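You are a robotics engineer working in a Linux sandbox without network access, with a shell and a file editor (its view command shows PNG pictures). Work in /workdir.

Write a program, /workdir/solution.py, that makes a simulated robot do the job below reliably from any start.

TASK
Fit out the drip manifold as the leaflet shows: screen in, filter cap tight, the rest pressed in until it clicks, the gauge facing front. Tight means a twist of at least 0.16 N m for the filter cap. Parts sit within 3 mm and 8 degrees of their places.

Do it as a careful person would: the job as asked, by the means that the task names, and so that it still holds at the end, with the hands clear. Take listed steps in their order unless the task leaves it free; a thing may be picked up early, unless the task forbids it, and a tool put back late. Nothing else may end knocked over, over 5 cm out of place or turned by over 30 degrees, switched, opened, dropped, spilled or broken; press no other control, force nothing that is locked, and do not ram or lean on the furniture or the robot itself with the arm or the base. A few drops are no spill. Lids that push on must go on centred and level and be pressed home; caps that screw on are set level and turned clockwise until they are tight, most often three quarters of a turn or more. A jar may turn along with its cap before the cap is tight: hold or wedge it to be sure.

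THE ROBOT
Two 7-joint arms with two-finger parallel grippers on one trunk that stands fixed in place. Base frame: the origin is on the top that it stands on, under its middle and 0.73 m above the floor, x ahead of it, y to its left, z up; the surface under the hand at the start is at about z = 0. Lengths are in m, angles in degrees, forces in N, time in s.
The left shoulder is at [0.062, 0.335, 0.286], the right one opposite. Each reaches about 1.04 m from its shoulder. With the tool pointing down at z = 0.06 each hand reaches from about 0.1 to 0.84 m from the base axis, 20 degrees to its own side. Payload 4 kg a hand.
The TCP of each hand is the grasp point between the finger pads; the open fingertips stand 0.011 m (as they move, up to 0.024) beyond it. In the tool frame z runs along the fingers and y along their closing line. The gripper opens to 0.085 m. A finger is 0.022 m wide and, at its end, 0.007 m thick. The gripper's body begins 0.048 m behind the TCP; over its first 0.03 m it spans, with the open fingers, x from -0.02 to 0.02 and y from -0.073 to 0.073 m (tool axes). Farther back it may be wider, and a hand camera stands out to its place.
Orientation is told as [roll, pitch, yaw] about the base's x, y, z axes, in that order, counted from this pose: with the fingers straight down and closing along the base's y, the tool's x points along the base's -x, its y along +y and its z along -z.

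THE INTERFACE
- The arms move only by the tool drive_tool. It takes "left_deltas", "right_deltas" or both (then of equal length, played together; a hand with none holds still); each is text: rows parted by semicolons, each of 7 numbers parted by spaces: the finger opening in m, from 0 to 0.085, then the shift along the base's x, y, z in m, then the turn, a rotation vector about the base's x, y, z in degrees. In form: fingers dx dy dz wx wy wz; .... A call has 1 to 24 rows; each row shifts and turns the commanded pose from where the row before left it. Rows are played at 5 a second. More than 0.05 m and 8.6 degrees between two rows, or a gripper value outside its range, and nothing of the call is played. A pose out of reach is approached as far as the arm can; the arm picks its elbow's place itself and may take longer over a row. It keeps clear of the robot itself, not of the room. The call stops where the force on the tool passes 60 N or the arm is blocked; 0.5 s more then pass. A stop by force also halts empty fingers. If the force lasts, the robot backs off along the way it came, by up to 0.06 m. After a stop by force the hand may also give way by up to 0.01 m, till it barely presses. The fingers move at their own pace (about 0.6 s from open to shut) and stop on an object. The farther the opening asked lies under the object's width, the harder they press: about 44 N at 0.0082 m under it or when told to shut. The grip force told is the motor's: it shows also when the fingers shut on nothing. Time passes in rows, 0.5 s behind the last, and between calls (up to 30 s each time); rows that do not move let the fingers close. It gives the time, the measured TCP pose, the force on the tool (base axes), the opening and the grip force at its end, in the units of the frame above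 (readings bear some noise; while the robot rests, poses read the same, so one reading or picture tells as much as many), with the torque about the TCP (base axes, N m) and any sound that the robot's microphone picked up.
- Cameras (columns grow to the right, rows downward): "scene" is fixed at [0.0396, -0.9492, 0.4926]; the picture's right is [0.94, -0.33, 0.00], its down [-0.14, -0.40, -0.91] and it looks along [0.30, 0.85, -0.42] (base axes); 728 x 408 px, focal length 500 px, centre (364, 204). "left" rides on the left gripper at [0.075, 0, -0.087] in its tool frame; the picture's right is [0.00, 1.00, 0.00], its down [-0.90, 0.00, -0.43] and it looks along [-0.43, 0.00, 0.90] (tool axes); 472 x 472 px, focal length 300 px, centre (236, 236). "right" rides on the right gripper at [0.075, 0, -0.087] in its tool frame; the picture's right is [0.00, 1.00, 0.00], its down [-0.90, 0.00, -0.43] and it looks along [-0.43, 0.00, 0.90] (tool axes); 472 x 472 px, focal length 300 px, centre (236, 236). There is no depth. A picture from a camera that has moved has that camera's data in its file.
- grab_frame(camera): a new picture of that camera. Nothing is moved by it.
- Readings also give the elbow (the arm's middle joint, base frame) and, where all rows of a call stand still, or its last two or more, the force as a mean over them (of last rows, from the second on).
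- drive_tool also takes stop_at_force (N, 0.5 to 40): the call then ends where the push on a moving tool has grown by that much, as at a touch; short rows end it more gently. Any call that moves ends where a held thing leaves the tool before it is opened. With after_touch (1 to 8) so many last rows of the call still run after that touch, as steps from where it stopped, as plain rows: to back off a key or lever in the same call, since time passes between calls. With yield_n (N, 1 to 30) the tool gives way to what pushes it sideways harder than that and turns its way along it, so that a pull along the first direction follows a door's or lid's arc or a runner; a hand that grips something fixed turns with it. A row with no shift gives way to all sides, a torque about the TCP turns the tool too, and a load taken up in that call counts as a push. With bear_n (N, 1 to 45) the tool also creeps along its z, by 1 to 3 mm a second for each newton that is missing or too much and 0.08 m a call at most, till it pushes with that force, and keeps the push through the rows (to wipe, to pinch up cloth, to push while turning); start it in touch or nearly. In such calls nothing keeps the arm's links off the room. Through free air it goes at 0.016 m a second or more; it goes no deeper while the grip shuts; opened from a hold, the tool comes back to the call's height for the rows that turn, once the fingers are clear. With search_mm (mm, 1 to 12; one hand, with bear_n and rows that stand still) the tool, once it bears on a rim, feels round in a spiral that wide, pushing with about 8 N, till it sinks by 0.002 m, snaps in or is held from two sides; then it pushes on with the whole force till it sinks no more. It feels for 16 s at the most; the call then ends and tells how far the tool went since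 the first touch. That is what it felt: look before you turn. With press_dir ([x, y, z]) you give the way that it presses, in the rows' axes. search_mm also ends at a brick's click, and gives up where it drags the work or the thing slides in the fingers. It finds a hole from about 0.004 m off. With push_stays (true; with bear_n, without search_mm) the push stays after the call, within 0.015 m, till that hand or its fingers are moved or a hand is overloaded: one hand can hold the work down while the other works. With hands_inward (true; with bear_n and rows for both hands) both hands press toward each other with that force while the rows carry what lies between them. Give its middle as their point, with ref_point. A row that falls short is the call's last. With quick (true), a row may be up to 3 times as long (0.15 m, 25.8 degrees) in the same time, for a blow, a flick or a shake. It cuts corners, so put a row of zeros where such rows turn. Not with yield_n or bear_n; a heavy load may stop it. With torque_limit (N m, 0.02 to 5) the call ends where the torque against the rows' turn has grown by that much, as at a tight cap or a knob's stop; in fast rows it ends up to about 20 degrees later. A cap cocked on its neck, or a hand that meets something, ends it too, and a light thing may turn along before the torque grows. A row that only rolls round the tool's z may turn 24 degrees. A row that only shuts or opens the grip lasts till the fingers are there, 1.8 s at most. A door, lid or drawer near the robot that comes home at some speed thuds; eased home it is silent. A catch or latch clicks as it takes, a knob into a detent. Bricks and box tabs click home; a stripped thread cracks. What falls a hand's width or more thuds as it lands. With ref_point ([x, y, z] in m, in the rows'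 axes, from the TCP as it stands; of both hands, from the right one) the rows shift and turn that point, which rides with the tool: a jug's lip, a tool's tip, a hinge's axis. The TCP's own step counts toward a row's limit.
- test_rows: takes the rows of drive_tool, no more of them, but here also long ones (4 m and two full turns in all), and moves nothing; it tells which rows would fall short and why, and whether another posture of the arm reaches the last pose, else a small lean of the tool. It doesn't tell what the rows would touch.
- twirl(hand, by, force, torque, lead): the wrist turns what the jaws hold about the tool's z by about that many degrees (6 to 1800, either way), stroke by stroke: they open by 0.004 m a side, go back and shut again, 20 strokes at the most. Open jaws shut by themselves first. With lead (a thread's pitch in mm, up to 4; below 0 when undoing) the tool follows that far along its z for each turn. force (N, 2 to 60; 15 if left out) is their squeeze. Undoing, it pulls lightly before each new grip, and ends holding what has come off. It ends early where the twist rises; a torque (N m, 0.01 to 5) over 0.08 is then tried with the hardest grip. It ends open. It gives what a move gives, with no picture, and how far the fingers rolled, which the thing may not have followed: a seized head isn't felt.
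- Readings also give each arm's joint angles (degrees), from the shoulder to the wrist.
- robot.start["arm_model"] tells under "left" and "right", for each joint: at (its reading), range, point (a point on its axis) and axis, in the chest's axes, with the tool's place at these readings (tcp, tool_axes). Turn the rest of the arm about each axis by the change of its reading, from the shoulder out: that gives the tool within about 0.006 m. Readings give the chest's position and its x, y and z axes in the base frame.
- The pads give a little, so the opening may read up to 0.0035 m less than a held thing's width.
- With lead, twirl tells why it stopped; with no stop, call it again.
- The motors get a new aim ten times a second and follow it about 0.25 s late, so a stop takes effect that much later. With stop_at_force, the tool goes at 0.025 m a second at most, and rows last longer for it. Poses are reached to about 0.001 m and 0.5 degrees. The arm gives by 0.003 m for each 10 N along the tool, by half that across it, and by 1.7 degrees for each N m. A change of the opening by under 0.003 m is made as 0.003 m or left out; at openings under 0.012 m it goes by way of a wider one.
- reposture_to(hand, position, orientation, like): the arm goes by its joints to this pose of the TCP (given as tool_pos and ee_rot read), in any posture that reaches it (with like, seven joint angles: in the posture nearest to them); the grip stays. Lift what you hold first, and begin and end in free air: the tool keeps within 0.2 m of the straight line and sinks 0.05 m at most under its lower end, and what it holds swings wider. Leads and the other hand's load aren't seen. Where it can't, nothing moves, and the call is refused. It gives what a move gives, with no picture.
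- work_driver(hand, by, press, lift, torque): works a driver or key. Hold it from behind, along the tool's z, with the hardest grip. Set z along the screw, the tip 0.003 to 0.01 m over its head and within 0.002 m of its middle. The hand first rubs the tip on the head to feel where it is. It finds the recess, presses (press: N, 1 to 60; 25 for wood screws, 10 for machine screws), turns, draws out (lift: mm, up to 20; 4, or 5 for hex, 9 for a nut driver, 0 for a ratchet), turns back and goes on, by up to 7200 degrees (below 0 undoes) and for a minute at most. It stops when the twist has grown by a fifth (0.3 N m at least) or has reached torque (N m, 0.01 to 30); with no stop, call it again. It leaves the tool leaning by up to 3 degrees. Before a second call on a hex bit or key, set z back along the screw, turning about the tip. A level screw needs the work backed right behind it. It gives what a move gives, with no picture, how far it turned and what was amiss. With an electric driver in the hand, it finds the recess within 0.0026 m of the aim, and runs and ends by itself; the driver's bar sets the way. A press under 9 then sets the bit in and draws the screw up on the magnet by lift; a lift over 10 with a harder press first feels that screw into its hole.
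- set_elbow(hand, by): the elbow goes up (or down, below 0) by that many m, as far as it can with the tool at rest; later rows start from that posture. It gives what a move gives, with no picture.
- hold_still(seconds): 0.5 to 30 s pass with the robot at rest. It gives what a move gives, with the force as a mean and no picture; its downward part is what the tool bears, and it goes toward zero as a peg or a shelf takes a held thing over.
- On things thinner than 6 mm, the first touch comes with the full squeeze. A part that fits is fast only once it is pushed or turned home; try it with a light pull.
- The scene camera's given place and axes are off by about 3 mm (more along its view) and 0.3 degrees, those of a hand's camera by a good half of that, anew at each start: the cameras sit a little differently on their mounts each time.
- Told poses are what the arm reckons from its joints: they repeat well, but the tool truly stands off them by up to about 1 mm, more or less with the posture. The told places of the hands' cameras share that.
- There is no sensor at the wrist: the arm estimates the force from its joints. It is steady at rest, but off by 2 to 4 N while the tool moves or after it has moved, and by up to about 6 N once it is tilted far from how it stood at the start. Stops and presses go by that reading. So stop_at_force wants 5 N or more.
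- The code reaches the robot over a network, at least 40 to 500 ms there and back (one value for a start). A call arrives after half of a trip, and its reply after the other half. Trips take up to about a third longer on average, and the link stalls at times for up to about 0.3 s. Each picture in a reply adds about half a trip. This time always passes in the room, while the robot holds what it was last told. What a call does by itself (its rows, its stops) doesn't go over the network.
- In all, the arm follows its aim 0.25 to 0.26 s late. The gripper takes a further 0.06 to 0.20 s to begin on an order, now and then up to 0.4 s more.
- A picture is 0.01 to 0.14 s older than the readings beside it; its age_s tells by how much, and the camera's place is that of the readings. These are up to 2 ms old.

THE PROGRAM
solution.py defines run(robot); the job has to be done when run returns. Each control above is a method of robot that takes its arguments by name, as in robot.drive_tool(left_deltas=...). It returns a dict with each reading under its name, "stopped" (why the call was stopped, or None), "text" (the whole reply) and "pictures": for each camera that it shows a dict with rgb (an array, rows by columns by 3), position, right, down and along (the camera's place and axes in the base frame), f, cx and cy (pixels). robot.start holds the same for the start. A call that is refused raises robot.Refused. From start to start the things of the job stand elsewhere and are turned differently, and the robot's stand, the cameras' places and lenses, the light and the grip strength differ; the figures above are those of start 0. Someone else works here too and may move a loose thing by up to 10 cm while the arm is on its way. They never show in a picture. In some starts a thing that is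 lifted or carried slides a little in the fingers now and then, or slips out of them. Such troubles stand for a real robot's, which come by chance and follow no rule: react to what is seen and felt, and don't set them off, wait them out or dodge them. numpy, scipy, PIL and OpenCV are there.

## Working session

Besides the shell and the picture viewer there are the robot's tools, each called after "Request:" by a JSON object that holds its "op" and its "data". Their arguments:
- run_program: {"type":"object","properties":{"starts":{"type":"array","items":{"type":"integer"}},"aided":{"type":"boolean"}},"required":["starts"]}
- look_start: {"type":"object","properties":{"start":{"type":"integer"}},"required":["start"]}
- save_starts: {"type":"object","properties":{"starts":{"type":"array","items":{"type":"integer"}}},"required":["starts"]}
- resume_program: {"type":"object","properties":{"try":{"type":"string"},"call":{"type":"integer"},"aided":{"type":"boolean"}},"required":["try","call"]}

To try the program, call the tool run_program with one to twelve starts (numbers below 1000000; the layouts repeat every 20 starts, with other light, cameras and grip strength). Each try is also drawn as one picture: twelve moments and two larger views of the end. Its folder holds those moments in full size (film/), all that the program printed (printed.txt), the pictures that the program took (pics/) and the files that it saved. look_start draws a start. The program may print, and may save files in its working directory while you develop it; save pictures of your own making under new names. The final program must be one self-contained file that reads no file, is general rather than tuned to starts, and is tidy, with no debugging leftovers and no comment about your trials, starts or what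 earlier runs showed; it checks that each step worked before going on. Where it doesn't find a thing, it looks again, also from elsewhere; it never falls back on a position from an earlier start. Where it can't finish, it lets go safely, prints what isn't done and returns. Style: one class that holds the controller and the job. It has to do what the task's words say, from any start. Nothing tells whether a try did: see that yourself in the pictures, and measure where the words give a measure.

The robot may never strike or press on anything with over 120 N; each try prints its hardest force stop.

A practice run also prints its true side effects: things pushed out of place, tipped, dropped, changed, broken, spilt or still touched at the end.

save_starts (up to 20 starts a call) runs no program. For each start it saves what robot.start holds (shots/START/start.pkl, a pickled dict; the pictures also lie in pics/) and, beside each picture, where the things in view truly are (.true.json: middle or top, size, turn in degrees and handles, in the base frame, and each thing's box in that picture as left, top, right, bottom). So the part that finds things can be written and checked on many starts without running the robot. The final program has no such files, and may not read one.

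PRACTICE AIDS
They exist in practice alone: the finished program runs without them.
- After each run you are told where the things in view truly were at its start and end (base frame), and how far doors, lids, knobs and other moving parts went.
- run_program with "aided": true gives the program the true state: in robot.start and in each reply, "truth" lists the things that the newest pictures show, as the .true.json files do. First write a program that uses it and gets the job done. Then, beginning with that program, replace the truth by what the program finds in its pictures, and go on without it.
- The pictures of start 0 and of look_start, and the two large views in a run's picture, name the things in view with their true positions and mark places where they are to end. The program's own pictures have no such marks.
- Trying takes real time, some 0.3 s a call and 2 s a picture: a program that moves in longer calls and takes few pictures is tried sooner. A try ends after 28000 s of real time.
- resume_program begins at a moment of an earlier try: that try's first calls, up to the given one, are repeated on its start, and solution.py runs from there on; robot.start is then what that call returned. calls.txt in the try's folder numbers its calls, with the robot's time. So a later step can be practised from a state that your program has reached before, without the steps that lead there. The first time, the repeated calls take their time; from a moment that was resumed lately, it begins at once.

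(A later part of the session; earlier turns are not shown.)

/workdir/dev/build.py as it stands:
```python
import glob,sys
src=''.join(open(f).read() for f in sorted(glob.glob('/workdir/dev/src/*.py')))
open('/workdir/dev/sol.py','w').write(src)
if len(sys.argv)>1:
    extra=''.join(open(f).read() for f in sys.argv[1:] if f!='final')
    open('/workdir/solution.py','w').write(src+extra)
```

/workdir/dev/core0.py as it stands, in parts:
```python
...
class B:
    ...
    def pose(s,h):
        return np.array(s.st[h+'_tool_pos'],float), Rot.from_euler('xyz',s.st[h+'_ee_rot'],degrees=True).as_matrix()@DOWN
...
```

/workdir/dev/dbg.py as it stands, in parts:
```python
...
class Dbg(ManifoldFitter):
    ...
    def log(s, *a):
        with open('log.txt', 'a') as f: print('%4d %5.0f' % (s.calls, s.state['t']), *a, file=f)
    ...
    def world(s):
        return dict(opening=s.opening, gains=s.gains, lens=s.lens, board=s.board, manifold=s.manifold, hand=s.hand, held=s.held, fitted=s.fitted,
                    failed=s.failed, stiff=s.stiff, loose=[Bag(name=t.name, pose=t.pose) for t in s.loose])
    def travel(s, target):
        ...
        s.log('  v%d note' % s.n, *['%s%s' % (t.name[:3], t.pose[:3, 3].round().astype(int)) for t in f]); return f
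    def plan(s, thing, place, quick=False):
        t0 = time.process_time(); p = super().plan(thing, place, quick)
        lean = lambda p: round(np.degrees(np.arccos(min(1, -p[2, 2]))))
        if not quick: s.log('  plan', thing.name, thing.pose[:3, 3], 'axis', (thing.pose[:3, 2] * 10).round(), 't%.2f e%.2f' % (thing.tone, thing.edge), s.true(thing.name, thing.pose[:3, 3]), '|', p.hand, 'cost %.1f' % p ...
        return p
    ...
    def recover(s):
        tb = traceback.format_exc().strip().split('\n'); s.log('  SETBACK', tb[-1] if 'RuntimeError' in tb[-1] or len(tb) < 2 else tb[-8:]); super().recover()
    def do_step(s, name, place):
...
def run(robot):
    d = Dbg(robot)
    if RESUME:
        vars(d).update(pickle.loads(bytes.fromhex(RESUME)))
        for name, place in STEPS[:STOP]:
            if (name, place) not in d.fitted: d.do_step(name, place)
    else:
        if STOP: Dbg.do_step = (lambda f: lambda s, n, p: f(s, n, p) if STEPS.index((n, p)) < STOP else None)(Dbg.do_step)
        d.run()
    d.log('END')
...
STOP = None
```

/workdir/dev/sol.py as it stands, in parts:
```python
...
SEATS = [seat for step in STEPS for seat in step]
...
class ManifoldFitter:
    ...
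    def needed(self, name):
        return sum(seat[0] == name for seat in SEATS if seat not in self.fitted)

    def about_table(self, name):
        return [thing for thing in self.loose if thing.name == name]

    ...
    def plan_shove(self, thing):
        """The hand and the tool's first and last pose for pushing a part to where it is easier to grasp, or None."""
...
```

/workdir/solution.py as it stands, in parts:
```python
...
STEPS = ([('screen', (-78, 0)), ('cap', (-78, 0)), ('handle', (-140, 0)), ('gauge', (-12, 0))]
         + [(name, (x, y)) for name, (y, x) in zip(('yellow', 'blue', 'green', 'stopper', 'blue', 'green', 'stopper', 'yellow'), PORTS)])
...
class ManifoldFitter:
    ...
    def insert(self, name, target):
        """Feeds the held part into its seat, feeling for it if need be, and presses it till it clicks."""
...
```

```bash
cd /workdir; sed -n 361,700p dev/src/f_job.py
```

```text
        from_shoulder = np.min([np.linalg.norm(spots - at[:2], axis=1) for at in SHOULDER.values()], axis=0)
        merit = np.minimum(room, 55) + np.minimum(from_shoulder, 330) / 5 - np.linalg.norm(spots - near[:2], axis=1) / 10
        chosen = []
        for i in np.argsort(-merit):
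            if room[i] > 15 and len(chosen) < 4 and all(np.linalg.norm(spots[i] - spots[j]) > 70 for j in chosen):
                chosen.append(i)
        return (np.repeat(merit[chosen[0]] - merit[chosen], len(rests)) / 40,
                np.array([frame(rest, (*spots[i], MAT_TOP + height)) for i in chosen for rest, height in rests]))

    def round_seat(self, place, without=None):
        """The obstacles round a place on the manifold, without what the part is to be fitted to."""
        spot = carry(self.manifold, np.array([(*place, PORT_TOP)]))[0]
        return [s for s in self.obstacles(without) if np.linalg.norm((s.points.mean(0) - spot)[:2]) > 3]

    def plan(self, thing, place, quick=False, aside=False):
        """The hand and grasp to take a part with, and the tool's pose at its seat or at a spot for a new grasp."""
        name, options = thing.name, grasps(thing.name)
        maps, seat = relief(self.obstacles(thing)), self.manifold @ seat_pose(name, place)
        pick, pick_poses = self.grasp_costs(name, [thing.pose], options.costs < np.inf, maps)
        pick = pick + options.costs + [[[.7 * (hand != self.hand)]] for hand in SIDE]
        final, final_poses = self.grasp_costs(name, [seat], options.fits, relief(self.round_seat(place, thing)))
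        total, targets, seats = pick + final + (np.inf if aside else 0), final_poses, True
        if quick and total.min() > 4:
            total = pick + 4
        elif total.min() > 4 and pick.min() < np.inf:
            drawback, placements = self.free_placements(KINDS[name], thing.pose[:3, 3], ways_to_put_down(KINDS[name]), maps)
            there, there_poses = self.grasp_costs(name, placements, (pick < pick.min() + 3).any((0, 1)) | ~options.skew, maps)
            take = there + options.costs + [[[.5 * (hand != pick.min((1, 2)).argmin())]] for hand in (0, 1)]
            onward = drawback + 1 + (take + final).min((0, 2))
            onward = np.minimum(onward, drawback + 1 + (take + (there + onward[:, None]).min(1, keepdims=True)).min((0, 2)))
            tipped = np.array([abs(placement[2, :3] @ thing.pose[2, :3]) < .7 for placement in placements])
            detour = pick + there + onward[:, None] + np.where(tipped[:, None] & options.skew, np.inf, 0)
            if detour.min() < total.min():
                total, targets, seats = detour, there_poses, False
        h, p, g = np.unravel_index(total.argmin(), total.shape)
        return Bag(hand=list(SIDE)[h], cost=total[h, p, g], pick=pick_poses[h, 0, g], target=targets[h, p, g], seats=seats,
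                   grasp=options.poses[g], width=options.widths[g], skew=options.skew[g])

    def plan_shove(self, thing):
        """The hand and the tool's first and last pose for pushing a part to where it is easier to grasp, or None."""
        options, middle, cloud = grasps(thing.name), thing.pose[:3, 3], gripper_skin(SHUT + 2)
        maps, with_part, supports = relief(self.obstacles(thing)), relief(self.obstacles()), self.supports()
        lengthwise = np.degrees(np.arctan2(*self.manifold[1::-1, 0]))
        shifts = ways_out(thing, self.obstacles(thing), np.r_[np.arange(0., 360, 22.5), lengthwise, lengthwise + 180])
        shifts = np.vstack([np.zeros(3), shifts[self.on_table(middle + shifts, 30)]])
        ease = self.grasp_costs(thing.name, shifted(thing.pose, shifts), options.costs < np.inf, maps)[0] + options.costs
        falls = [min(grounds(supports, point, 8)) < min(grounds(supports, middle, 8)) for point in middle + shifts]
        ease = ease.min((0, 2)).clip(0, 15) + np.linalg.norm(shifts, axis=1) / 100 + 4 * np.array(falls)
        weighed, best = {}, (ease[0] + 3, None)
        for i in np.argsort(ease[1:]) + 1:
            if ease[i] < best[0]:
                way = unit(shifts[i]).round(4)
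                if tuple(way) not in weighed:
                    starts, slack, drawback = pushes(thing, way)
                    weighed[tuple(way)] = starts, slack, drawback + crowding(with_part, cloud, starts)
                starts, slack, drawback = weighed[tuple(way)]
                for hand in SIDE:
                    costs = drawback + self.effort(hand, starts) + self.effort(hand, shifted(starts, shifts[i]))
                    for j in [j for j in np.argsort(costs)[:20] if costs[j] < np.inf]:
                        path = shifted(starts[j], np.linspace(0, shifts[i] + slack[j] * way, 15))
                        cost = ease[i] + (costs[j] + crowding(maps, cloud, path).max() + (hand != self.hand)) / 3
                        if cost < best[0]:
                            best = cost, Bag(hand=hand, start=path[0], end=path[-1], shift=shifts[i])
        return best[1]

    # ---- handling

    def ample_opening(self, width, pose, solids):
        """The widest opening, a little over a part's width, that there is room for."""
        maps = relief(solids)
        plays = [play for play in (13, 10, 7) if crowding(maps, gripper_skin(width, play + 2), pose[None])[0] < np.inf]
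        return min(width + max(plays, default=PLAY), OPEN)

    def approach(self, thing, views, place, aside):
        """Brings the open fingers over a part and looks once more. Gives the plan, with its pick brought up to date."""
        kind = KINDS[thing.name]
        for _ in range(3):
            plan, before = self.plan(thing, place, aside=aside), thing.pose
            if plan.cost == np.inf:
                raise LookupError(f'the {thing.name} cannot be grasped where it is')
            self.use(plan.hand)
            self.opening[self.hand] = self.ample_opening(plan.width, plan.pick, self.obstacles(thing))
            self.travel(shifted(plan.pick, 42 * UP))
            views = views + [self.picture()]
            thing.pose, support = settle(kind, before, views, self.supports())
            if support[-1] < .35:
                self.failed.append(plan.pick)
                break
            swing = (np.degrees(np.cross(before[:3, 2], thing.pose[:3, 2])) if kind.round
                     else turn_vector(thing.pose[:3, :3] @ before[:3, :3].T))
            shift = thing.pose[:3, 3] - before[:3, 3]
            if np.linalg.norm(swing) < 6 and np.linalg.norm(shift) < 3:
                plan.pick = frame(turn(swing * UP), before[:3, 3] + shift * (1, 1, 0)) @ shifted(plan.pick, -before[:3, 3])
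                return plan
        raise RuntimeError(f'the {thing.name} is no longer where it was')

    def pick(self, thing, plan):
        self.move(shifted(plan.pick, 28 * UP))
        if self.lower(plan.pick, 9) and not close(self.tool(), plan.pick, 2, 2):
            self.failed.append(plan.pick)
            raise RuntimeError(f'the fingers met something beside the {thing.name}')
        self.fingers(4 if plan.skew else plan.width - (12 if plan.seats and thing.name not in ('screen', 'cap') else 6))
        if self.grip() < 4 or not (11 if plan.skew else plan.width - 5) < self.width() < plan.width + 2.5:
            self.failed.append(plan.pick)
            self.fingers(max(self.width(), plan.width) + PLAY)
            raise RuntimeError(f'the {thing.name} was not gripped as planned')
        self.loose = [other for other in self.loose if other is not thing]
        self.held = Bag(name=thing.name, grasp=plan.grasp, found=plan.pick @ np.linalg.inv(plan.grasp))
        self.lift(30, 12)

    def shove(self, thing):
        """Pushes a part out of a tight spot with the fingers shut. Tells whether there was a way to."""
        plan = self.plan_shove(thing)
        if plan:
            self.use(plan.hand)
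            self.opening[self.hand] = SHUT
            self.travel(shifted(plan.start, 30 * UP))
            self.failed.append(plan.start)
            if self.lower(plan.start, 9) and not close(self.tool(), plan.start, 2, 2):
                raise RuntimeError(f'the fingers met something beside the {thing.name}')
            self.move(plan.end, 5, stop_at_force=10)
            thing.pose = shifted(thing.pose, plan.shift + (self.tool() - plan.end)[:3, 3])
            self.move(shifted(self.tool(), 45 * UP - 5 * unit(plan.shift)), 12)
        return plan is not None

    def release(self, solids):
        width, self.held = round(self.width()) + 1, None
        self.fingers(self.ample_opening(width, self.tool(), solids))

    def put_down(self, target):
        """Sets the held part down loose and lifts the hand off it."""
        name, grasp = self.held.name, self.held.grasp
        self.travel(shifted(target, 15 * UP))
        self.lower(target)
        self.release(self.obstacles())
        self.loose.append(Bag(name=name, pose=levelled(KINDS[name], self.tool() @ np.linalg.inv(grasp))))
        self.lift(45, 15)

    def lay_aside(self):
        """Puts the held part down on a clear patch, the same way up as it was found."""
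        kind, found, maps = KINDS[self.held.name], self.held.found, relief(self.obstacles())
        rests = [(about(UP, yaw) @ found[:3, :3], -(kind.points @ found[2, :3]).min()) for yaw in np.arange(0, 360, 30.)]
        drawback, placements = self.free_placements(kind, found[:3, 3], rests, maps)
        poses = placements @ self.held.grasp
        tight = crowding(maps, gripper_skin(round(self.width()), PLAY), shifted(poses, UP))
        self.put_down(self.easiest(poses, drawback + self.effort(self.hand, poses) + tight))

    def line_up(self, name, target):
        """Holds the part over its seat and sees how both lie. Gives the tool's pose for the seated part."""
        kind = KINDS[name]
        self.travel(shifted(target, (kind.entry - kind.seat + 12) * UP))
        view, tool = self.picture(), self.tool()
        expected = tool @ np.linalg.inv(self.held.grasp)
        pose, support = fit_held(kind, expected, tool[:3, 1], view)
        if not support > .35 or not close(pose, expected, 4.5, 7.5):
            raise RuntimeError(f'the {name} has shifted in the fingers')
        view.free *= ~grown(paint(kind.solids, pose, view), 3)
        seat = (target @ np.linalg.inv(self.held.grasp))[:3, 3]
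        shift = carry(self.sight_manifold(view) @ np.linalg.inv(self.manifold), seat[None])[0] - seat
        sight = unit(seat - view.eye)
        return shifted(target, shift - .75 * (shift @ sight) * sight - .7 * (pose - expected)[:3, 3])

    def push(self, force, rows=6, **options):
        self.play(np.zeros((rows, 6)), bear_n=force, press_dir=[0, 0, -1], **options)

    def insert(self, name, target):
        """Feeds the held part into its seat, feeling for it if need be, and presses it till it clicks."""
        def above():
            return self.tool()[2, 3] - target[2, 3]

        depth, self.clicked = KINDS[name].entry - KINDS[name].seat, False
        self.move(shifted(target, (depth + 3.5) * UP))
        if not self.move(shifted(target, (depth - 6) * UP), .8, stop_at_force=6):
            self.lower(shifted(target, -1.5 * UP))
        if above() > 4 and not self.clicked:
            self.push(10, 2, search_mm=4)
        if above() > 4 and not self.clicked:
            self.lower(shifted(self.tool(), -(above() + 1) * UP))
        if not -4 < above() < 5 and not self.clicked:
            raise RuntimeError(f'the {name} did not go in')
        for share in (.65, .9):
            if name != 'screen' and not self.clicked:
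                self.push(share * self.grip())

    def twirl(self, by, **options):
        text = self.call('twirl', hand=self.hand, by=by, force=20, lead=3 * np.sign(by), **options)['text']
        self.opening[self.hand] = min(self.width() - 6 * (self.grip() > 4), OPEN)
        return text

    def screw_on(self, target):
        """Sets the held cap on its neck and turns it till it is tight; takes it off again if it sticks halfway."""
        depth, cap = KINDS['cap'].entry - KINDS['cap'].seat, self.held
        self.move(shifted(target, (depth + 7) * UP))
        self.move(target, 1, stop_at_force=6)
        if self.tool()[2, 3] - target[2, 3] > depth + 3.5:
            raise RuntimeError('the cap did not settle on its neck')
        self.held = None
        tight = any('rose to the torque' in self.twirl(1200, torque=.27) for _ in range(4))
        if not tight or self.tool()[2, 3] - target[2, 3] > 4.5:
            self.twirl(-1500)
            if self.grip() > 4:
                self.held = cap
            raise RuntimeError('the cap did not come tight at its seat')

    def stands_on_seat(self, name, place):
        """Whether the hand's camera shows the part upright at its place, and the manifold's pose in that view."""
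        kind, view = KINDS[name], self.picture()
        manifold = self.sight_manifold(view)
        pose, support, _ = fit(kind.solids, manifold @ seat_pose(name, place), [view], (.5, .5, 3, 2, 2, 3), (6, 4, 2),
                               wobble=0, step=1.5, hidden_by=placed(MANIFOLD, manifold))
        return support[0] > .4 and likeness([kind.key], pose, view)[0] > 0, manifold

    def see_home(self, name, place):
        """Checks that a part stands in its seat. If it is to click, presses it down with the fingertips till it does."""
        top = seat_pose(name, place)[:3, 3] + (KINDS[name].points[:, 2].max() + fingertip(SHUT)) * UP
        poses = self.manifold @ frame(about(UP, np.arange(0, 360, 90.)) @ DOWN, top)
        self.use(min(SIDE, key=lambda hand: self.effort(hand, poses).min() + 2 * (hand != self.hand)))
        target = self.easiest(poses, self.effort(self.hand, poses))
        self.opening[self.hand] = 50
        self.travel(shifted(target, 35 * UP))
        there, manifold = self.stands_on_seat(name, place)
        if not there:
            self.lose_track(target[:3, 3])
            raise RuntimeError(f'the {name} does not stand in its seat')
        if name != 'screen':
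            target = manifold @ np.linalg.inv(self.manifold) @ target
            self.fingers(SHUT)
            self.move(shifted(target, 12 * UP))
            self.move(shifted(target, -3 * UP), 1.5, stop_at_force=7)
            for force in (32, 45):
                if not self.clicked:
                    self.push(force)
            if not self.clicked:
                self.move(shifted(self.tool(), -2.5 * UP), .5)
            self.lift(40)
            if not self.clicked:
                print(f'The {name} at {place} stands in its seat and was pressed hard, but no click was heard.')

    def take(self, thing, views, place, aside=False):
        """Picks up a part. Gives the tool's pose at its seat, or None if the part has only been moved to a better spot."""
        if self.plan(thing, place, quick=True).cost < 10 or not self.shove(thing):
            plan = self.approach(thing, views, place, aside)
            self.pick(thing, plan)
            if plan.seats:
                return plan.target
            self.put_down(plan.target)

    def keep_from_rolling_off(self):
        """Moves the dripper that lies closest to the mat's edge further in, before the work can set it rolling."""
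        risky = [thing for thing in self.loose if thing.name in DRIPPERS and -2 < self.margin(thing.pose[:3, 3]) < 30]
        if risky:
            sighting = self.look_closely(min(risky, key=lambda thing: self.margin(thing.pose[:3, 3])), PORTS[0])
            return sighting and self.take(*sighting, PORTS[0], aside=True) is None
        return True

    def fit_part(self, name, place):
        """One attempt at a part. Tells whether it is fitted."""
        if self.manifold_lost:
            self.find_manifold_again()
        if not self.left_at_seat:
            target = self.take(*self.locate(name, place), place)
            if target is None:
                return False
            target = self.line_up(name, target)
            if name == 'cap':
                self.screw_on(target)
                self.lift(45, 15)
                return True
            self.left_at_seat = True
            self.insert(name, target)
            if KINDS[name].barbed and not self.clicked and name not in self.stiff:
                self.stiff.add(name)
                raise RuntimeError(f'the {name} did not click and may be beside its port')
            self.release(self.round_seat(place))
            self.lift(45, 15)
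        self.left_at_seat = False
        if name == 'screen' or not self.clicked:
            self.see_home(name, place)
        self.stiff.discard(name)
        return True

    def set_down_here(self):
        self.lower(shifted(self.tool(), -self.tool()[2, 3] * UP))
        self.release([])
        self.lift(80, 15)

    def recover(self):
        """Gets the hand clear of the work, and puts down what it holds."""
        self.left_at_seat &= not self.held
        for get_rid in (self.lay_aside, self.lay_aside, self.set_down_here):
            try:
                self.lift(np.clip(200 - self.tool()[2, 3], 0, 60), 15)
                return self.held and get_rid()
            except Exception as trouble:
                print(f'While recovering: {trouble}.')

    def persist(self, attempts, action, *arguments):
        """Repeats an action till it tells that it is done, recovering from each setback. Tells whether it got done."""
        for _ in range(attempts):
            try:
                if action(*arguments):
                    return True
            except Exception as trouble:
                print(f'Setback: {trouble}.')
                self.recover()
                if isinstance(trouble, LookupError):
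                    break
        return False

    def do_step(self, name, place):
        self.left_at_seat = False
        if (name != 'cap' or not self.needed('screen')) and self.persist(14, self.fit_part, name, place):
            self.fitted.append((name, place))

    def run(self):
        if self.persist(3, self.explore):
            self.persist(2, self.keep_from_rolling_off)
            for step in STEPS + [SEATS]:
                for seat in step * 2:
                    if seat not in self.fitted:
                        self.do_step(*seat)
        self.recover()
        undone = [f'{name} at {place}' for name, place in SEATS if (name, place) not in self.fitted]
        print('Not done: ' + ', '.join(undone) if undone else 'The manifold is fitted out.')


def run(robot):
    ManifoldFitter(robot).run()
```

```bash
cd /workdir; cat > tmp/e1.py <<'EOF'
import sys; sys.path.insert(0,'/workdir/dev')
s=open('/workdir/dev/dbg.py').read()
s=s.replace("""    def plan(s, thing, place, quick=False):
        t0 = time.process_time(); p = super().plan(thing, place, quick)""","""    def plan_shove(s, thing):
        t0 = time.process_time(); p = super().plan_shove(thing)
        s.log('  shove', thing.name, thing.pose[:3, 3], p and (p.hand, p.shift, p.start[:3, 3]), '%.1fs' % (time.process_time() - t0)); return p
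    def search(s, names):
        miss = [n for n in names if len(s.about_table(n)) < s.needed(n)]
        if miss: s.log('  SEARCH', miss, len(s.unseen))
        super().search(names)
        if miss: s.log('  searched', [n for n in names if len(s.about_table(n)) < s.needed(n)], len(s.unseen))
    def see_home(s, name, place):
        s.log('  see_home', name); super().see_home(name, place)
    def plan(s, thing, place, quick=False, aside=False):
        t0 = time.process_time(); p = super().plan(thing, place, quick, aside)""")
s=s.replace("failed=s.failed, stiff=s.stiff,","failed=s.failed, stiff=s.stiff, unseen=s.unseen,")
s=s.replace("for name, place in STEPS[:STOP]:","for name, place in SEATS[:STOP]:").replace("STEPS.index((n, p))","SEATS.index((n, p))")
s=s.replace("if 'RuntimeError' in tb[-1] or len(tb) < 2","if 'RuntimeError' in tb[-1] or 'LookupError' in tb[-1] or len(tb) < 2")
open('/workdir/dev/dbg.py','w').write(s)
EOF
python3 tmp/e1.py; python3 dev/build.py dev/dbg.py; python3 -c "import ast;ast.parse(open('solution.py').read())"; cat dev/lg.sh; df -h /workdir | tail -1; du -sh runs
```

```text
#!/bin/bash
# lg.sh RUN FROMCALL TOCALL [extra grep -v]
awk -v a=${2:-0} -v b=${3:-99999} '$1>=a && $1<=b' /workdir/runs/$1/log.txt | grep -v "note\|set_e\|stop_at_force': 9.*\[\]$\|stop_at_force': 7.* g \(19\|20\) \[\]$" | grep -v "${4:-ZZZ}" | sed -E "s/\"?'?stopped in row ([0-9]+) \([a-z]* hand\): the force on the tool changed by as much as was asked[^]]*/TOUCH/; s/; the commanded pose[^]]*//; s/stop_at_force/saf/; s/ +/ /g; s/\[ /[/g; s/ q \[.*//; s/'//g; s/drive //" | cut -c1-200
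/dev/vda        252G  4.0G   78G   5% /
2.6G	runs
```

Request:
{"op": "run_program", "data": {"starts": [3,2,5,0], "aided": true}}

```text
start 3: the program ran to its end; ended at 1146 s after 475 calls; force stops 0; side effects: none; picture: runs/019_start3/film.png
truly, at the start (base frame, m): drip manifold middle [0.311, 0.011, 0.041], turned 23.0 degrees; filter screen middle [0.407, 0.278, 0.04], turned 149.0 degrees; filter cap middle [0.285, 0.28, 0.025], turned -90.0 degrees; valve handle middle [0.206, 0.328, 0.017], turned -47.0 degrees; pressure gauge middle [0.395, 0.19, 0.045], turned -90.0 degrees; blue dripper middle [0.397, -0.289, 0.019], turned 34.0 degrees; green dripper middle [0.214, -0.217, 0.019], turned -133.0 degrees; black stopper middle [0.382, -0.326, 0.017], turned -174.0 degrees; yellow dripper middle [0.307, -0.406, 0.019], turned -157.0 degrees; yellow dripper middle [0.345, -0.275, 0.019], turned 86.0 degrees; blue dripper middle [0.249, -0.174, 0.019], turned -156.0 degrees; green dripper middle [0.486, -0.313, 0.019], turned 163.0 degrees; black stopper middle [0.292, -0.222, 0.017], turned 147.0 degrees; manifold leaflet middle [0.652, -0.045, 0.138], turned -90.0 degrees; manifold work board middle [0.375, -0.07, 0.012], turned -90.0 degrees; blue cloth middle [0.289, -0.589, 0.017], its own corners [[0.275, -0.584, 0.001], [0.342, -0.605, 0.001], [0.406, -0.556, 0.001], [0.214, -0.534, 0.001]], 28% lying open
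truly, at the end (base frame, m): drip manifold middle [0.311, 0.011, 0.041], turned 23.0 degrees; filter cap middle [0.239, -0.019, 0.081], turned -6.0 degrees; pressure gauge middle [0.299, 0.006, 0.086], turned 23.0 degrees; blue dripper middle [0.389, 0.082, 0.073], turned 53.0 degrees; green dripper middle [0.424, 0.097, 0.074], turned -97.0 degrees; black stopper middle [0.451, 0.032, 0.07], turned -68.0 degrees; yellow dripper middle [0.486, 0.047, 0.075], turned 24.0 degrees; yellow dripper middle [0.354, 0.067, 0.073], turned 65.0 degrees; blue dripper middle [0.381, 0.003, 0.073], turned 68.0 degrees; green dripper middle [0.416, 0.018, 0.074], turned -157.0 degrees; black stopper middle [0.459, 0.112, 0.07], turned -36.0 degrees; manifold leaflet middle [0.652, -0.045, 0.138], turned -90.0 degrees; manifold work board middle [0.375, -0.07, 0.012], turned -90.0 degrees; blue cloth middle [0.289, -0.589, 0.017], its own corners [[0.275, -0.584, 0.001], [0.342, -0.605, 0.001], [0.406, -0.556, 0.001], [0.214, -0.534, 0.001]], 28% lying open
Setback: the handle is no longer where it was.
The manifold is fitted out.

start 2: the program ran to its end; ended at 1321 s after 556 calls; force stops 0; side effects: none; picture: runs/019_start2/film.png
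truly, at the start (base frame, m): drip manifold middle [0.325, 0.03, 0.043], turned -90.0 degrees; filter screen middle [0.395, 0.38, 0.04], turned -90.0 degrees; filter cap middle [0.267, 0.385, 0.025], turned 12.0 degrees; pressure gauge middle [0.395, 0.29, 0.045], turned -90.0 degrees; blue dripper middle [0.317, -0.216, 0.019], turned 41.0 degrees; green dripper middle [0.187, -0.058, 0.01], turned 139.0 degrees; black stopper middle [0.442, -0.258, 0.017], turned 89.0 degrees; yellow dripper middle [0.235, -0.052, 0.019], turned 31.0 degrees; yellow dripper middle [0.405, -0.369, 0.019], turned -10.0 degrees; blue dripper middle [0.214, -0.379, 0.019], turned -93.0 degrees; green dripper middle [0.438, -0.218, 0.019], turned 16.0 degrees; black stopper middle [0.314, -0.292, 0.017], turned 69.0 degrees; manifold leaflet middle [0.648, 0.03, 0.138], turned -90.0 degrees; manifold work board middle [0.375, 0.03, 0.012], turned -90.0 degrees; blue cloth middle [0.289, -0.489, 0.017], its own corners [[0.275, -0.484, 0.001], [0.342, -0.505, 0.001], [0.406, -0.456, 0.001], [0.214, -0.434, 0.001]], 28% lying open
truly, at the end (base frame, m): drip manifold middle [0.325, 0.03, 0.043], turned -90.0 degrees; filter cap middle [0.325, 0.108, 0.083], turned 29.0 degrees; valve handle middle [0.325, 0.17, 0.073], turned -90.0 degrees; pressure gauge middle [0.325, 0.042, 0.088], turned -90.0 degrees; blue dripper middle [0.29, -0.032, 0.074], turned -121.0 degrees; green dripper middle [0.36, -0.108, 0.074], turned -32.0 degrees; black stopper middle [0.36, -0.146, 0.07], turned -13.0 degrees; yellow dripper middle [0.36, -0.032, 0.074], turned 136.0 degrees; yellow dripper middle [0.29, -0.146, 0.074], turned 30.0 degrees; blue dripper middle [0.36, -0.07, 0.074], turned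 149.0 degrees; green dripper middle [0.29, -0.07, 0.074], turned 104.0 degrees; black stopper middle [0.29, -0.108, 0.07], turned -1.0 degrees; manifold work board middle [0.375, 0.03, 0.012], turned -90.0 degrees; blue cloth middle [0.289, -0.489, 0.017], its own corners [[0.275, -0.484, 0.001], [0.342, -0.505, 0.001], [0.406, -0.456, 0.001], [0.214, -0.434, 0.001]], 28% lying open; chilli seed tin middle [0.1, -0.17, -0.145], turned -90.0 degrees; bean seed carton middle [0.1, -0.25, -0.145], turned -90.0 degrees
The manifold is fitted out.

start 5: the program ran to its end; ended at 1033 s after 459 calls; force stops 0; side effects: none; picture: runs/019_start5/film.png
truly, at the start (base frame, m): drip manifold middle [0.325, -0.07, 0.043], turned -90.0 degrees; filter screen middle [0.395, 0.28, 0.04], turned -90.0 degrees; filter cap middle [0.268, 0.281, 0.025], turned 127.0 degrees; valve handle middle [0.173, 0.293, 0.008], turned 133.0 degrees; pressure gauge middle [0.373, 0.238, 0.018], turned 138.0 degrees; blue dripper middle [0.425, -0.448, 0.019], turned -55.0 degrees; green dripper middle [0.196, -0.187, 0.011], turned 101.0 degrees; black stopper middle [0.476, -0.342, 0.017], turned -104.0 degrees; yellow dripper middle [0.166, -0.251, 0.009], turned 141.0 degrees; yellow dripper middle [0.465, -0.398, 0.019], turned -166.0 degrees; blue dripper middle [0.304, -0.365, 0.019], turned -93.0 degrees; green dripper middle [0.425, -0.34, 0.019], turned -28.0 degrees; black stopper middle [0.303, -0.418, 0.017], turned -100.0 degrees; manifold leaflet middle [0.648, -0.07, 0.138], turned -90.0 degrees; manifold work board middle [0.375, -0.07, 0.012], turned -90.0 degrees; blue cloth middle [0.289, -0.589, 0.017], its own corners [[0.275, -0.584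, 0.001], [0.342, -0.605, 0.001], [0.406, -0.556, 0.001], [0.214, -0.534, 0.001]], 28% lying open
truly, at the end (base frame, m): drip manifold middle [0.326, -0.07, 0.043], turned -90.0 degrees; filter cap middle [0.326, 0.008, 0.083], turned 91.0 degrees; pressure gauge middle [0.326, -0.058, 0.088], turned -89.0 degrees; blue dripper middle [0.36, -0.17, 0.074], turned -135.0 degrees; green dripper middle [0.36, -0.208, 0.074], turned 15.0 degrees; black stopper middle [0.29, -0.208, 0.07], turned -89.0 degrees; yellow dripper middle [0.36, -0.132, 0.074], turned 135.0 degrees; yellow dripper middle [0.29, -0.246, 0.074], turned 45.0 degrees; blue dripper middle [0.29, -0.132, 0.074], turned -45.0 degrees; green dripper middle [0.29, -0.17, 0.074], turned -120.0 degrees; black stopper middle [0.36, -0.246, 0.07], turned -74.0 degrees; manifold work board middle [0.375, -0.07, 0.012], turned -90.0 degrees; manifold leaflet middle [0.648, -0.07, 0.138], turned -90.0 degrees
The manifold is fitted out.

start 0: the program ran to its end; ended at 8311 s after 4064 calls; force stops 0; side effects: none; picture: runs/019_start0/film.png
truly, at the start (base frame, m): drip manifold middle [0.325, -0.07, 0.043], turned -90.0 degrees; filter screen middle [0.395, 0.28, 0.04], turned -90.0 degrees; filter cap middle [0.285, 0.28, 0.025], turned -90.0 degrees; valve handle middle [0.187, 0.251, 0.009], turned 144.0 degrees; pressure gauge middle [0.405, 0.236, 0.018], turned -118.0 degrees; blue dripper middle [0.318, -0.391, 0.019], turned -40.0 degrees; green dripper middle [0.188, -0.249, 0.009], turned -139.0 degrees; black stopper middle [0.45, -0.308, 0.017], turned 8.0 degrees; yellow dripper middle [0.314, -0.328, 0.019], turned 179.0 degrees; yellow dripper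 middle [0.404, -0.309, 0.019], turned 64.0 degrees; blue dripper middle [0.239, -0.474, 0.019], turned -146.0 degrees; green dripper middle [0.471, -0.357, 0.019], turned -78.0 degrees; black stopper middle [0.168, -0.196, 0.008], turned 132.0 degrees; manifold leaflet middle [0.654, -0.094, 0.138], turned -91.0 degrees; manifold work board middle [0.375, -0.07, 0.012], turned -90.0 degrees; blue cloth middle [0.289, -0.589, 0.017], its own corners [[0.275, -0.584, 0.001], [0.342, -0.605, 0.001], [0.406, -0.556, 0.001], [0.214, -0.534, 0.001]], 28% lying open
truly, at the end (base frame, m): drip manifold middle [0.325, -0.07, 0.043], turned -90.0 degrees; filter cap middle [0.325, 0.008, 0.089], turned 178.0 degrees; pressure gauge middle [0.325, -0.058, 0.088], turned -90.0 degrees; blue dripper middle [0.29, -0.132, 0.074], turned 29.0 degrees; green dripper middle [0.29, -0.17, 0.074], turned -15.0 degrees; black stopper middle [0.29, -0.208, 0.07], turned -61.0 degrees; yellow dripper middle [0.29, -0.246, 0.074], turned 31.0 degrees; yellow dripper middle [0.36, -0.132, 0.074], turned -75.0 degrees; blue dripper middle [0.36, -0.17, 0.074], turned -75.0 degrees; green dripper middle [0.36, -0.208, 0.074], turned 74.0 degrees; black stopper middle [0.36, -0.246, 0.07], turned 166.0 degrees; manifold work board middle [0.375, -0.07, 0.012], turned -90.0 degrees; manifold leaflet middle [0.654, -0.094, 0.138], turned -91.0 degrees
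Setback: the cap did not come tight at its seat.
Setback: the right hand did not arrive: there is no clear way.
While searching: the right hand did not arrive: there is no clear way.
Setback: a place is out of reach.
Setback: the right hand did not arrive: there is no clear way.
Setback: a place is out of reach.
Setback: a place is out of reach.
Setback: a place is out of reach.
Setback: no loose cap is seen.
Setback: a place is out of reach.
Setback: a place is out of reach.
Setback: a place is out of reach.
Setback: a place is out of reach.
While searching: a place is out of reach.
Setback: a place is out of reach.
Setback: the left hand did not arrive: there is no clear way.
Setback: the right hand did not arrive: there is no clear way.
Setback: a place is out of reach.
Setback: a place is out of reach.
Setback: a place is out of reach.
Setback: a place is out of reach.
Setback: a place is out of reach.
Setback: a place is out of reach.
Setback: a place is out of reach.
Setback: the handle is no longer where it was.
Setback: the stopper has shifted in the fingers.
Setback: a place is out of reach.
Setback: a place is out of reach.
Setback: a place is out of reach.
Setback: a place is out of reach.
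Setback: a place is out of reach.
Setback: a place is out of reach.
Setback: a place is out of reach.
Setback: a place is out of reach.
Setback: a place is out of reach.
Setback: a place is out of reach.
Setback: a place is out of reach.
Setback: the right hand did not arrive: there is no clear way.
Setback: the right hand did not arrive: there is no clear way.
Setback: the right hand did not arrive: there is no clear way.
Setback: a place is out of reach.
Setback: a place is out of reach.
Setback: a place is out of reach.
Setback: a place is out of reach.
Setback: the left hand did not arrive: there is no clear way.
Setback: the left hand did not arrive: there is no clear way.
Setback: a place is out of reach.
Setback: a place is out of reach.
Setback: a place is out of reach.
Setback: a place is out of reach.
Setback: the right hand did not arrive: there is no clear way.
Setback: a place is out of reach.
Setback: the left hand did not arrive: there is no clear way.
Setback: a place is out of reach.
Not done: cap at (-78, 0)
```

```bash
cd /workdir; ls runs/019_start0 | grep -v '^v[0-9]\|^w[0-9]'; sed -n 1,75p runs/019_start0/log.txt | cut -c1-330
```

```text
calls.txt
film
film.png
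log.txt
pics
printed.txt
solution.py
   2     6       set_e r {'by': 0.3} p [ 504.6 -498.8  261.7] F [0.9, 0.0, -1.2] w 85.1 g 0 ['right hand out of reach, approached as far as the arm can: row 1']
  12    23   v5 note cap[284 280  25] gau[394 231  18] han[184 251   7] gre[ 471 -357   19] sto[ 450 -308   17] yel[ 404 -310   19] blu[ 238 -474   19] blu[ 318 -391   19] sto[ 167 -197    8] scr[400 320  24]
  13    28       set_e r {'by': 0.3} p [324.9  -0.  182.7] F [2.6, 0.6, 1.9] w 85.1 g 0 ['right hand out of reach, approached as far as the arm can: row 1']
  24    47   v9 note cap[284 281  25] gau[395 231  18] han[189 250   7]
  24    47   SEARCH ['screen', 'green', 'yellow'] 687
  26    53       set_e r {'by': 0.3} p [ 139.4 -719.9  220.4] F [0.8, 0.2, 1.1] w 85.1 g 0 ['right hand out of reach, approached as far as the arm can: row 1']
  28    59   v10 note gre[ 470 -358   18] sto[ 448 -308   17] yel[ 402 -310   19] yel[ 311 -329   18] sto[ 362 -158   26] sto[ 373 -239   26]
  30    63   v11 note
  31    65       set_e r {'by': 0.3} p [567.4  -3.2 191. ] F [1.4, 0.6, 1.0] w 85.1 g 0 ['right hand out of reach, approached as far as the arm can: row 1']
  34    69   v12 note yel[ 313 -330   19] sto[ 173 -195   13] blu[ 318 -394   18] gre[ 187 -249   10] blu[ 228 -498   10] sto[ 304 -242   30]
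  36    74   v13 note yel[ 313 -329   19] blu[ 318 -393   18] sto[ 167 -196    8] gre[ 187 -249   10] blu[ 238 -477   18]
  40    85   v14 note gau[403 235  18]
  43    89   v15 note cap[284 279  25] scr[394 279  40] gau[404 235  18]
  43    89   searched [] 476
  43    89 board [374.1 -68.2] man [323.9 -69.8  -0.7] [ -0.2   0.1 -90. ] {'left': array([ 0.4,  0. , -4.1, -0.1,  0.2, -0.1]), 'right': array([ 1.4, -0.5,  0.9,  0. , -0.1, -0.1])}
  45    95       set_e r {'by': 0.3} p [ 140.7 -719.6  219.7] F [1.5, 0.3, 1.4] w 85.1 g 0 ['right hand out of reach, approached as far as the arm can: row 1']
  49    99   v17 note blu[ 238 -474   19] blu[ 318 -389   19]
  49    99   plan blue [ 238.4 -473.5   18.6] axis [10.  3.  0.] t0.81 e0.78 TRUE-est [ 0.6 -0.5  0.4] tilt 90 | right cost 3.2 w 19  lean 25 25 [ 434.1 -420.9   37.6] 0.7s
  54   111       drive r {'stop_at_force': 9} p [ 244.9 -472.3   38.3] F [-0.8, 0.9, 1.6] w 31.5 g 0 []
  56   114   v18 picked w 19.2 g 26 q [-20.  31.  -2. 129.  23.  43.  16.]
  58   118       drive r {'stop_at_force': 7} p [ 434.2 -422.1   38.3] F [2.4, -1.4, 2.3] w 19.2 g 26 []
  60   122 STEP screen (-78, 0)
  65   132   v20 note cap[284 280  25] scr[394 280  40] gau[403 236  18]
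  65   132   plan screen [394.  279.8  39.9] axis [ 0. -0. 10.] t0.97 e0.83 TRUE-est [1.  0.2 0.1] tilt 0 | left cost 0.0 w 30  lean 0 0 seats 0.4s
  69   143       drive l {'stop_at_force': 9} p [394.1 278.9  81.9] F [-0.2, -1.4, 0.0] w 43.0 g 0 []
  71   145   v21 picked w 30.4 g 26 q [ 17.  22.  11. 123.  -7.  36.   3.]
  73   149   v22 line fit [ 0.2 -0.4 -0.1] 1deg s0.90 TRUE-est [ 1.5 -0.   0.7] tilt 0 corr [-0.6 -0.8 -0.1] z 101.9 q [ 52.  24.   2. 105.  -1.  51. -19.]
  75   153       drive l {'stop_at_force': 6} p [323.3   6.4 143.9] F [0.6, -1.0, -0.7] w 30.4 g 25 []
  76   157       drive l {'stop_at_force': 7} p [323.5   7.9 101.9] F [-1.1, 1.5, 4.5] w 30.4 g 26 []
  78   161   see_home screen
  80   163   v23 stands True TRUE-est [ 0.9 -0.1  0.6] tilt 0
  80   163 STEP cap (-78, 0)
  84   168   v25 note gau[404 235  18] cap[284 279  25] han[185 250   8]
  84   168   plan cap [283.7 278.8  25.1] axis [-0.  0. 10.] t0.84 e0.99 TRUE-est [ 1.3  1.2 -0.1] tilt 0 | left cost 1.6 w 52  lean 15 15 [472.9 291.2  42.6] 1.2s
  88   178       drive l {'stop_at_force': 9} p [284.2 278.5  42.6] F [-0.5, -0.4, 0.1] w 64.8 g 0 []
  90   180   v26 picked w 50.4 g 17 q [ 20.  27.   9. 131.  -5.  38.   8.]
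  92   186       drive l {'stop_at_force': 7} p [472.4 291.6  43. ] F [0.6, -1.2, -0.1] w 50.4 g 17 []
  98   195   v28 note cap[471 292  25] gau[394 230  18]
  98   195   plan cap [471.3 292.3  25.1] axis [-0. -0. 10.] t0.80 e0.95 TRUE-est [ 0.7 -0.3 -0.1] tilt 0 | left cost 0.0 w 52  lean 0 0 seats 0.3s
  99   198       set_e l {'by': 0.3} p [528.4 283.  133.7] F [-0.2, -0.7, -2.2] w 85.1 g 0 ['left hand out of reach, approached as far as the arm can: row 1']
 103   207       drive l {'stop_at_force': 9} p [471.5 291.7  40.4] F [0.4, 0.8, 1.2] w 65.1 g 0 []
 105   210   v29 picked w 50.4 g 17 q [ 28.  36.  34. 112. -31.  40. -36.]
 107   213   v30 line fit [ 0.1 -0.8 -0.4] 0deg s0.65 TRUE-est [ 0.2  0.9 -1.8] tilt 0 corr [-0.4 -0.6 -0.1] z 97.9 q [ 59.  28.  12. 109.  -8.  44. -12.]
 109   216       drive l {'stop_at_force': 6} p [324.1   7.5 108.1] F [0.1, -0.7, -0.4] w 50.4 g 17 ["stopped in row 5 (left hand): the force on the tool changed by as much as was asked; the commanded pose now lies on the row's line, as far along as th"]
 110   282       twirl l {'by': 1200, 'force': 20, 'lead': np.int64(3), 'torque': 0.27} p [324.3   7.7 103. ] F [-0.8, -1.9, 0.2] w 74.5 g 0 ['fingers rolled: 960.0', 'strokes: 6']
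 111   308       twirl l {'by': 1200, 'force': 20, 'lead': np.int64(3), 'torque': 0.27} p [325.1   7.7 102.3] F [0.3, 0.3, 0.3] w 74.5 g 0 ['fingers rolled: 96.0', 'strokes: 3', 'stopped: the twist at the wrist rose to the torque asked for']
 112   372       twirl l {'by': -1500, 'force': 20, 'lead': np.int64(-3)} p [324.1   7.7 108.6] F [0.2, -1.1, 0.5] w 74.5 g 0 ['fingers rolled: -850.0', 'strokes: 5']
 112   372   SETBACK RuntimeError: the cap did not come tight at its seat
 113   374   SEARCH ['cap'] 441
 114   374       set_e l {'by': 0.3} p [324.    7.5 168.6] F [-0.9, -0.5, -0.1] w 74.5 g 0 ['left hand out of reach, approached as far as the arm can: row 1']
 116   380   v31 note han[183 247   7] sto[105 534  13]
 117   382       set_e l {'by': 0.3} p [265.7 396.2 139.9] F [-2.6, 0.0, 0.3] w 85.1 g 0 ['left hand out of reach, approached as far as the arm can: row 1']
 120   388   v32 note
 122   393   v33 note sto[ 168 -197    8] sto[ -3 -21   8]
 126   405   v34 note han[185 250   8]
 128   407   v35 note gau[-93  -7   9]
 130   413       set_e r {'by': 0.3} p [ 141.5 -720.5  220. ] F [1.4, 0.8, 0.3] w 85.1 g 0 ['right hand out of reach, approached as far as the arm can: row 1']
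 133   421   v36 note gre[ 188 -249   10] sto[ 168 -196    8]
 134   423       set_e r {'by': 0.3} p [ 108.3 -181.8  140. ] F [1.9, 0.7, -0.9] w 85.1 g 0 ['right hand out of reach, approached as far as the arm can: row 1']
 136   424   v37 note gre[ 188 -249   10] sto[ 168 -196    8]
 137   426       set_e r {'by': 0.3} p [ 119.9 -209.   163.7] F [1.3, 0.3, -0.1] w 85.1 g 0 ['right hand out of reach, approached as far as the arm can: row 1']
 141   437   v38 note
 144   444   v39 note gau[123  99   9] sto[ 166 -195    8] sto[-31  52   8] sto[-58 130  12]
 145   448       set_e l {'by': 0.3} p [ -46.8 -157.7  185.9] F [-1.6, -1.1, -1.2] w 85.1 g 0 ['left hand out of reach, approached as far as the arm can: row 1']
 147   454       set_e r {'by': 0.3} p [ 139.2 -720.   219.6] F [2.2, -0.1, 0.7] w 85.1 g 0 ['right hand out of reach, approached as far as the arm can: row 1']
 149   457   v40 note sto[ 173 -190    8] sto[ 365 -230   26] sto[ 278 -262   26] sto[-58 191   8]
 151   459   v41 note gre[ 190 -245   10] sto[ 285 -188   26] sto[ 290 -227   31]
 154   466   v42 note han[184 252   6] cap[-22 -25  27]
 154   466   searched [] 182
 160   479   v44 note sto[-25 -10   8]
 160   479   SEARCH ['cap'] 1241
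 161   483       set_e r {'by': 0.3} p [120.6  28.9 162.1] F [0.3, -0.3, 1.4] w 85.1 g 0 ['right hand out of reach, approached as far as the arm can: row 1']
 163   486   v45 note gre[ 187 -250    9] sto[ 167 -197    8]
 167   498   v46 note han[184 250   7]
 169   503       set_e r {'by': 0.3} p [ 138.5 -720.   220.3] F [1.5, 0.3, 1.9] w 85.1 g 0 ['right hand out of reach, approached as far as the arm can: row 1']
```

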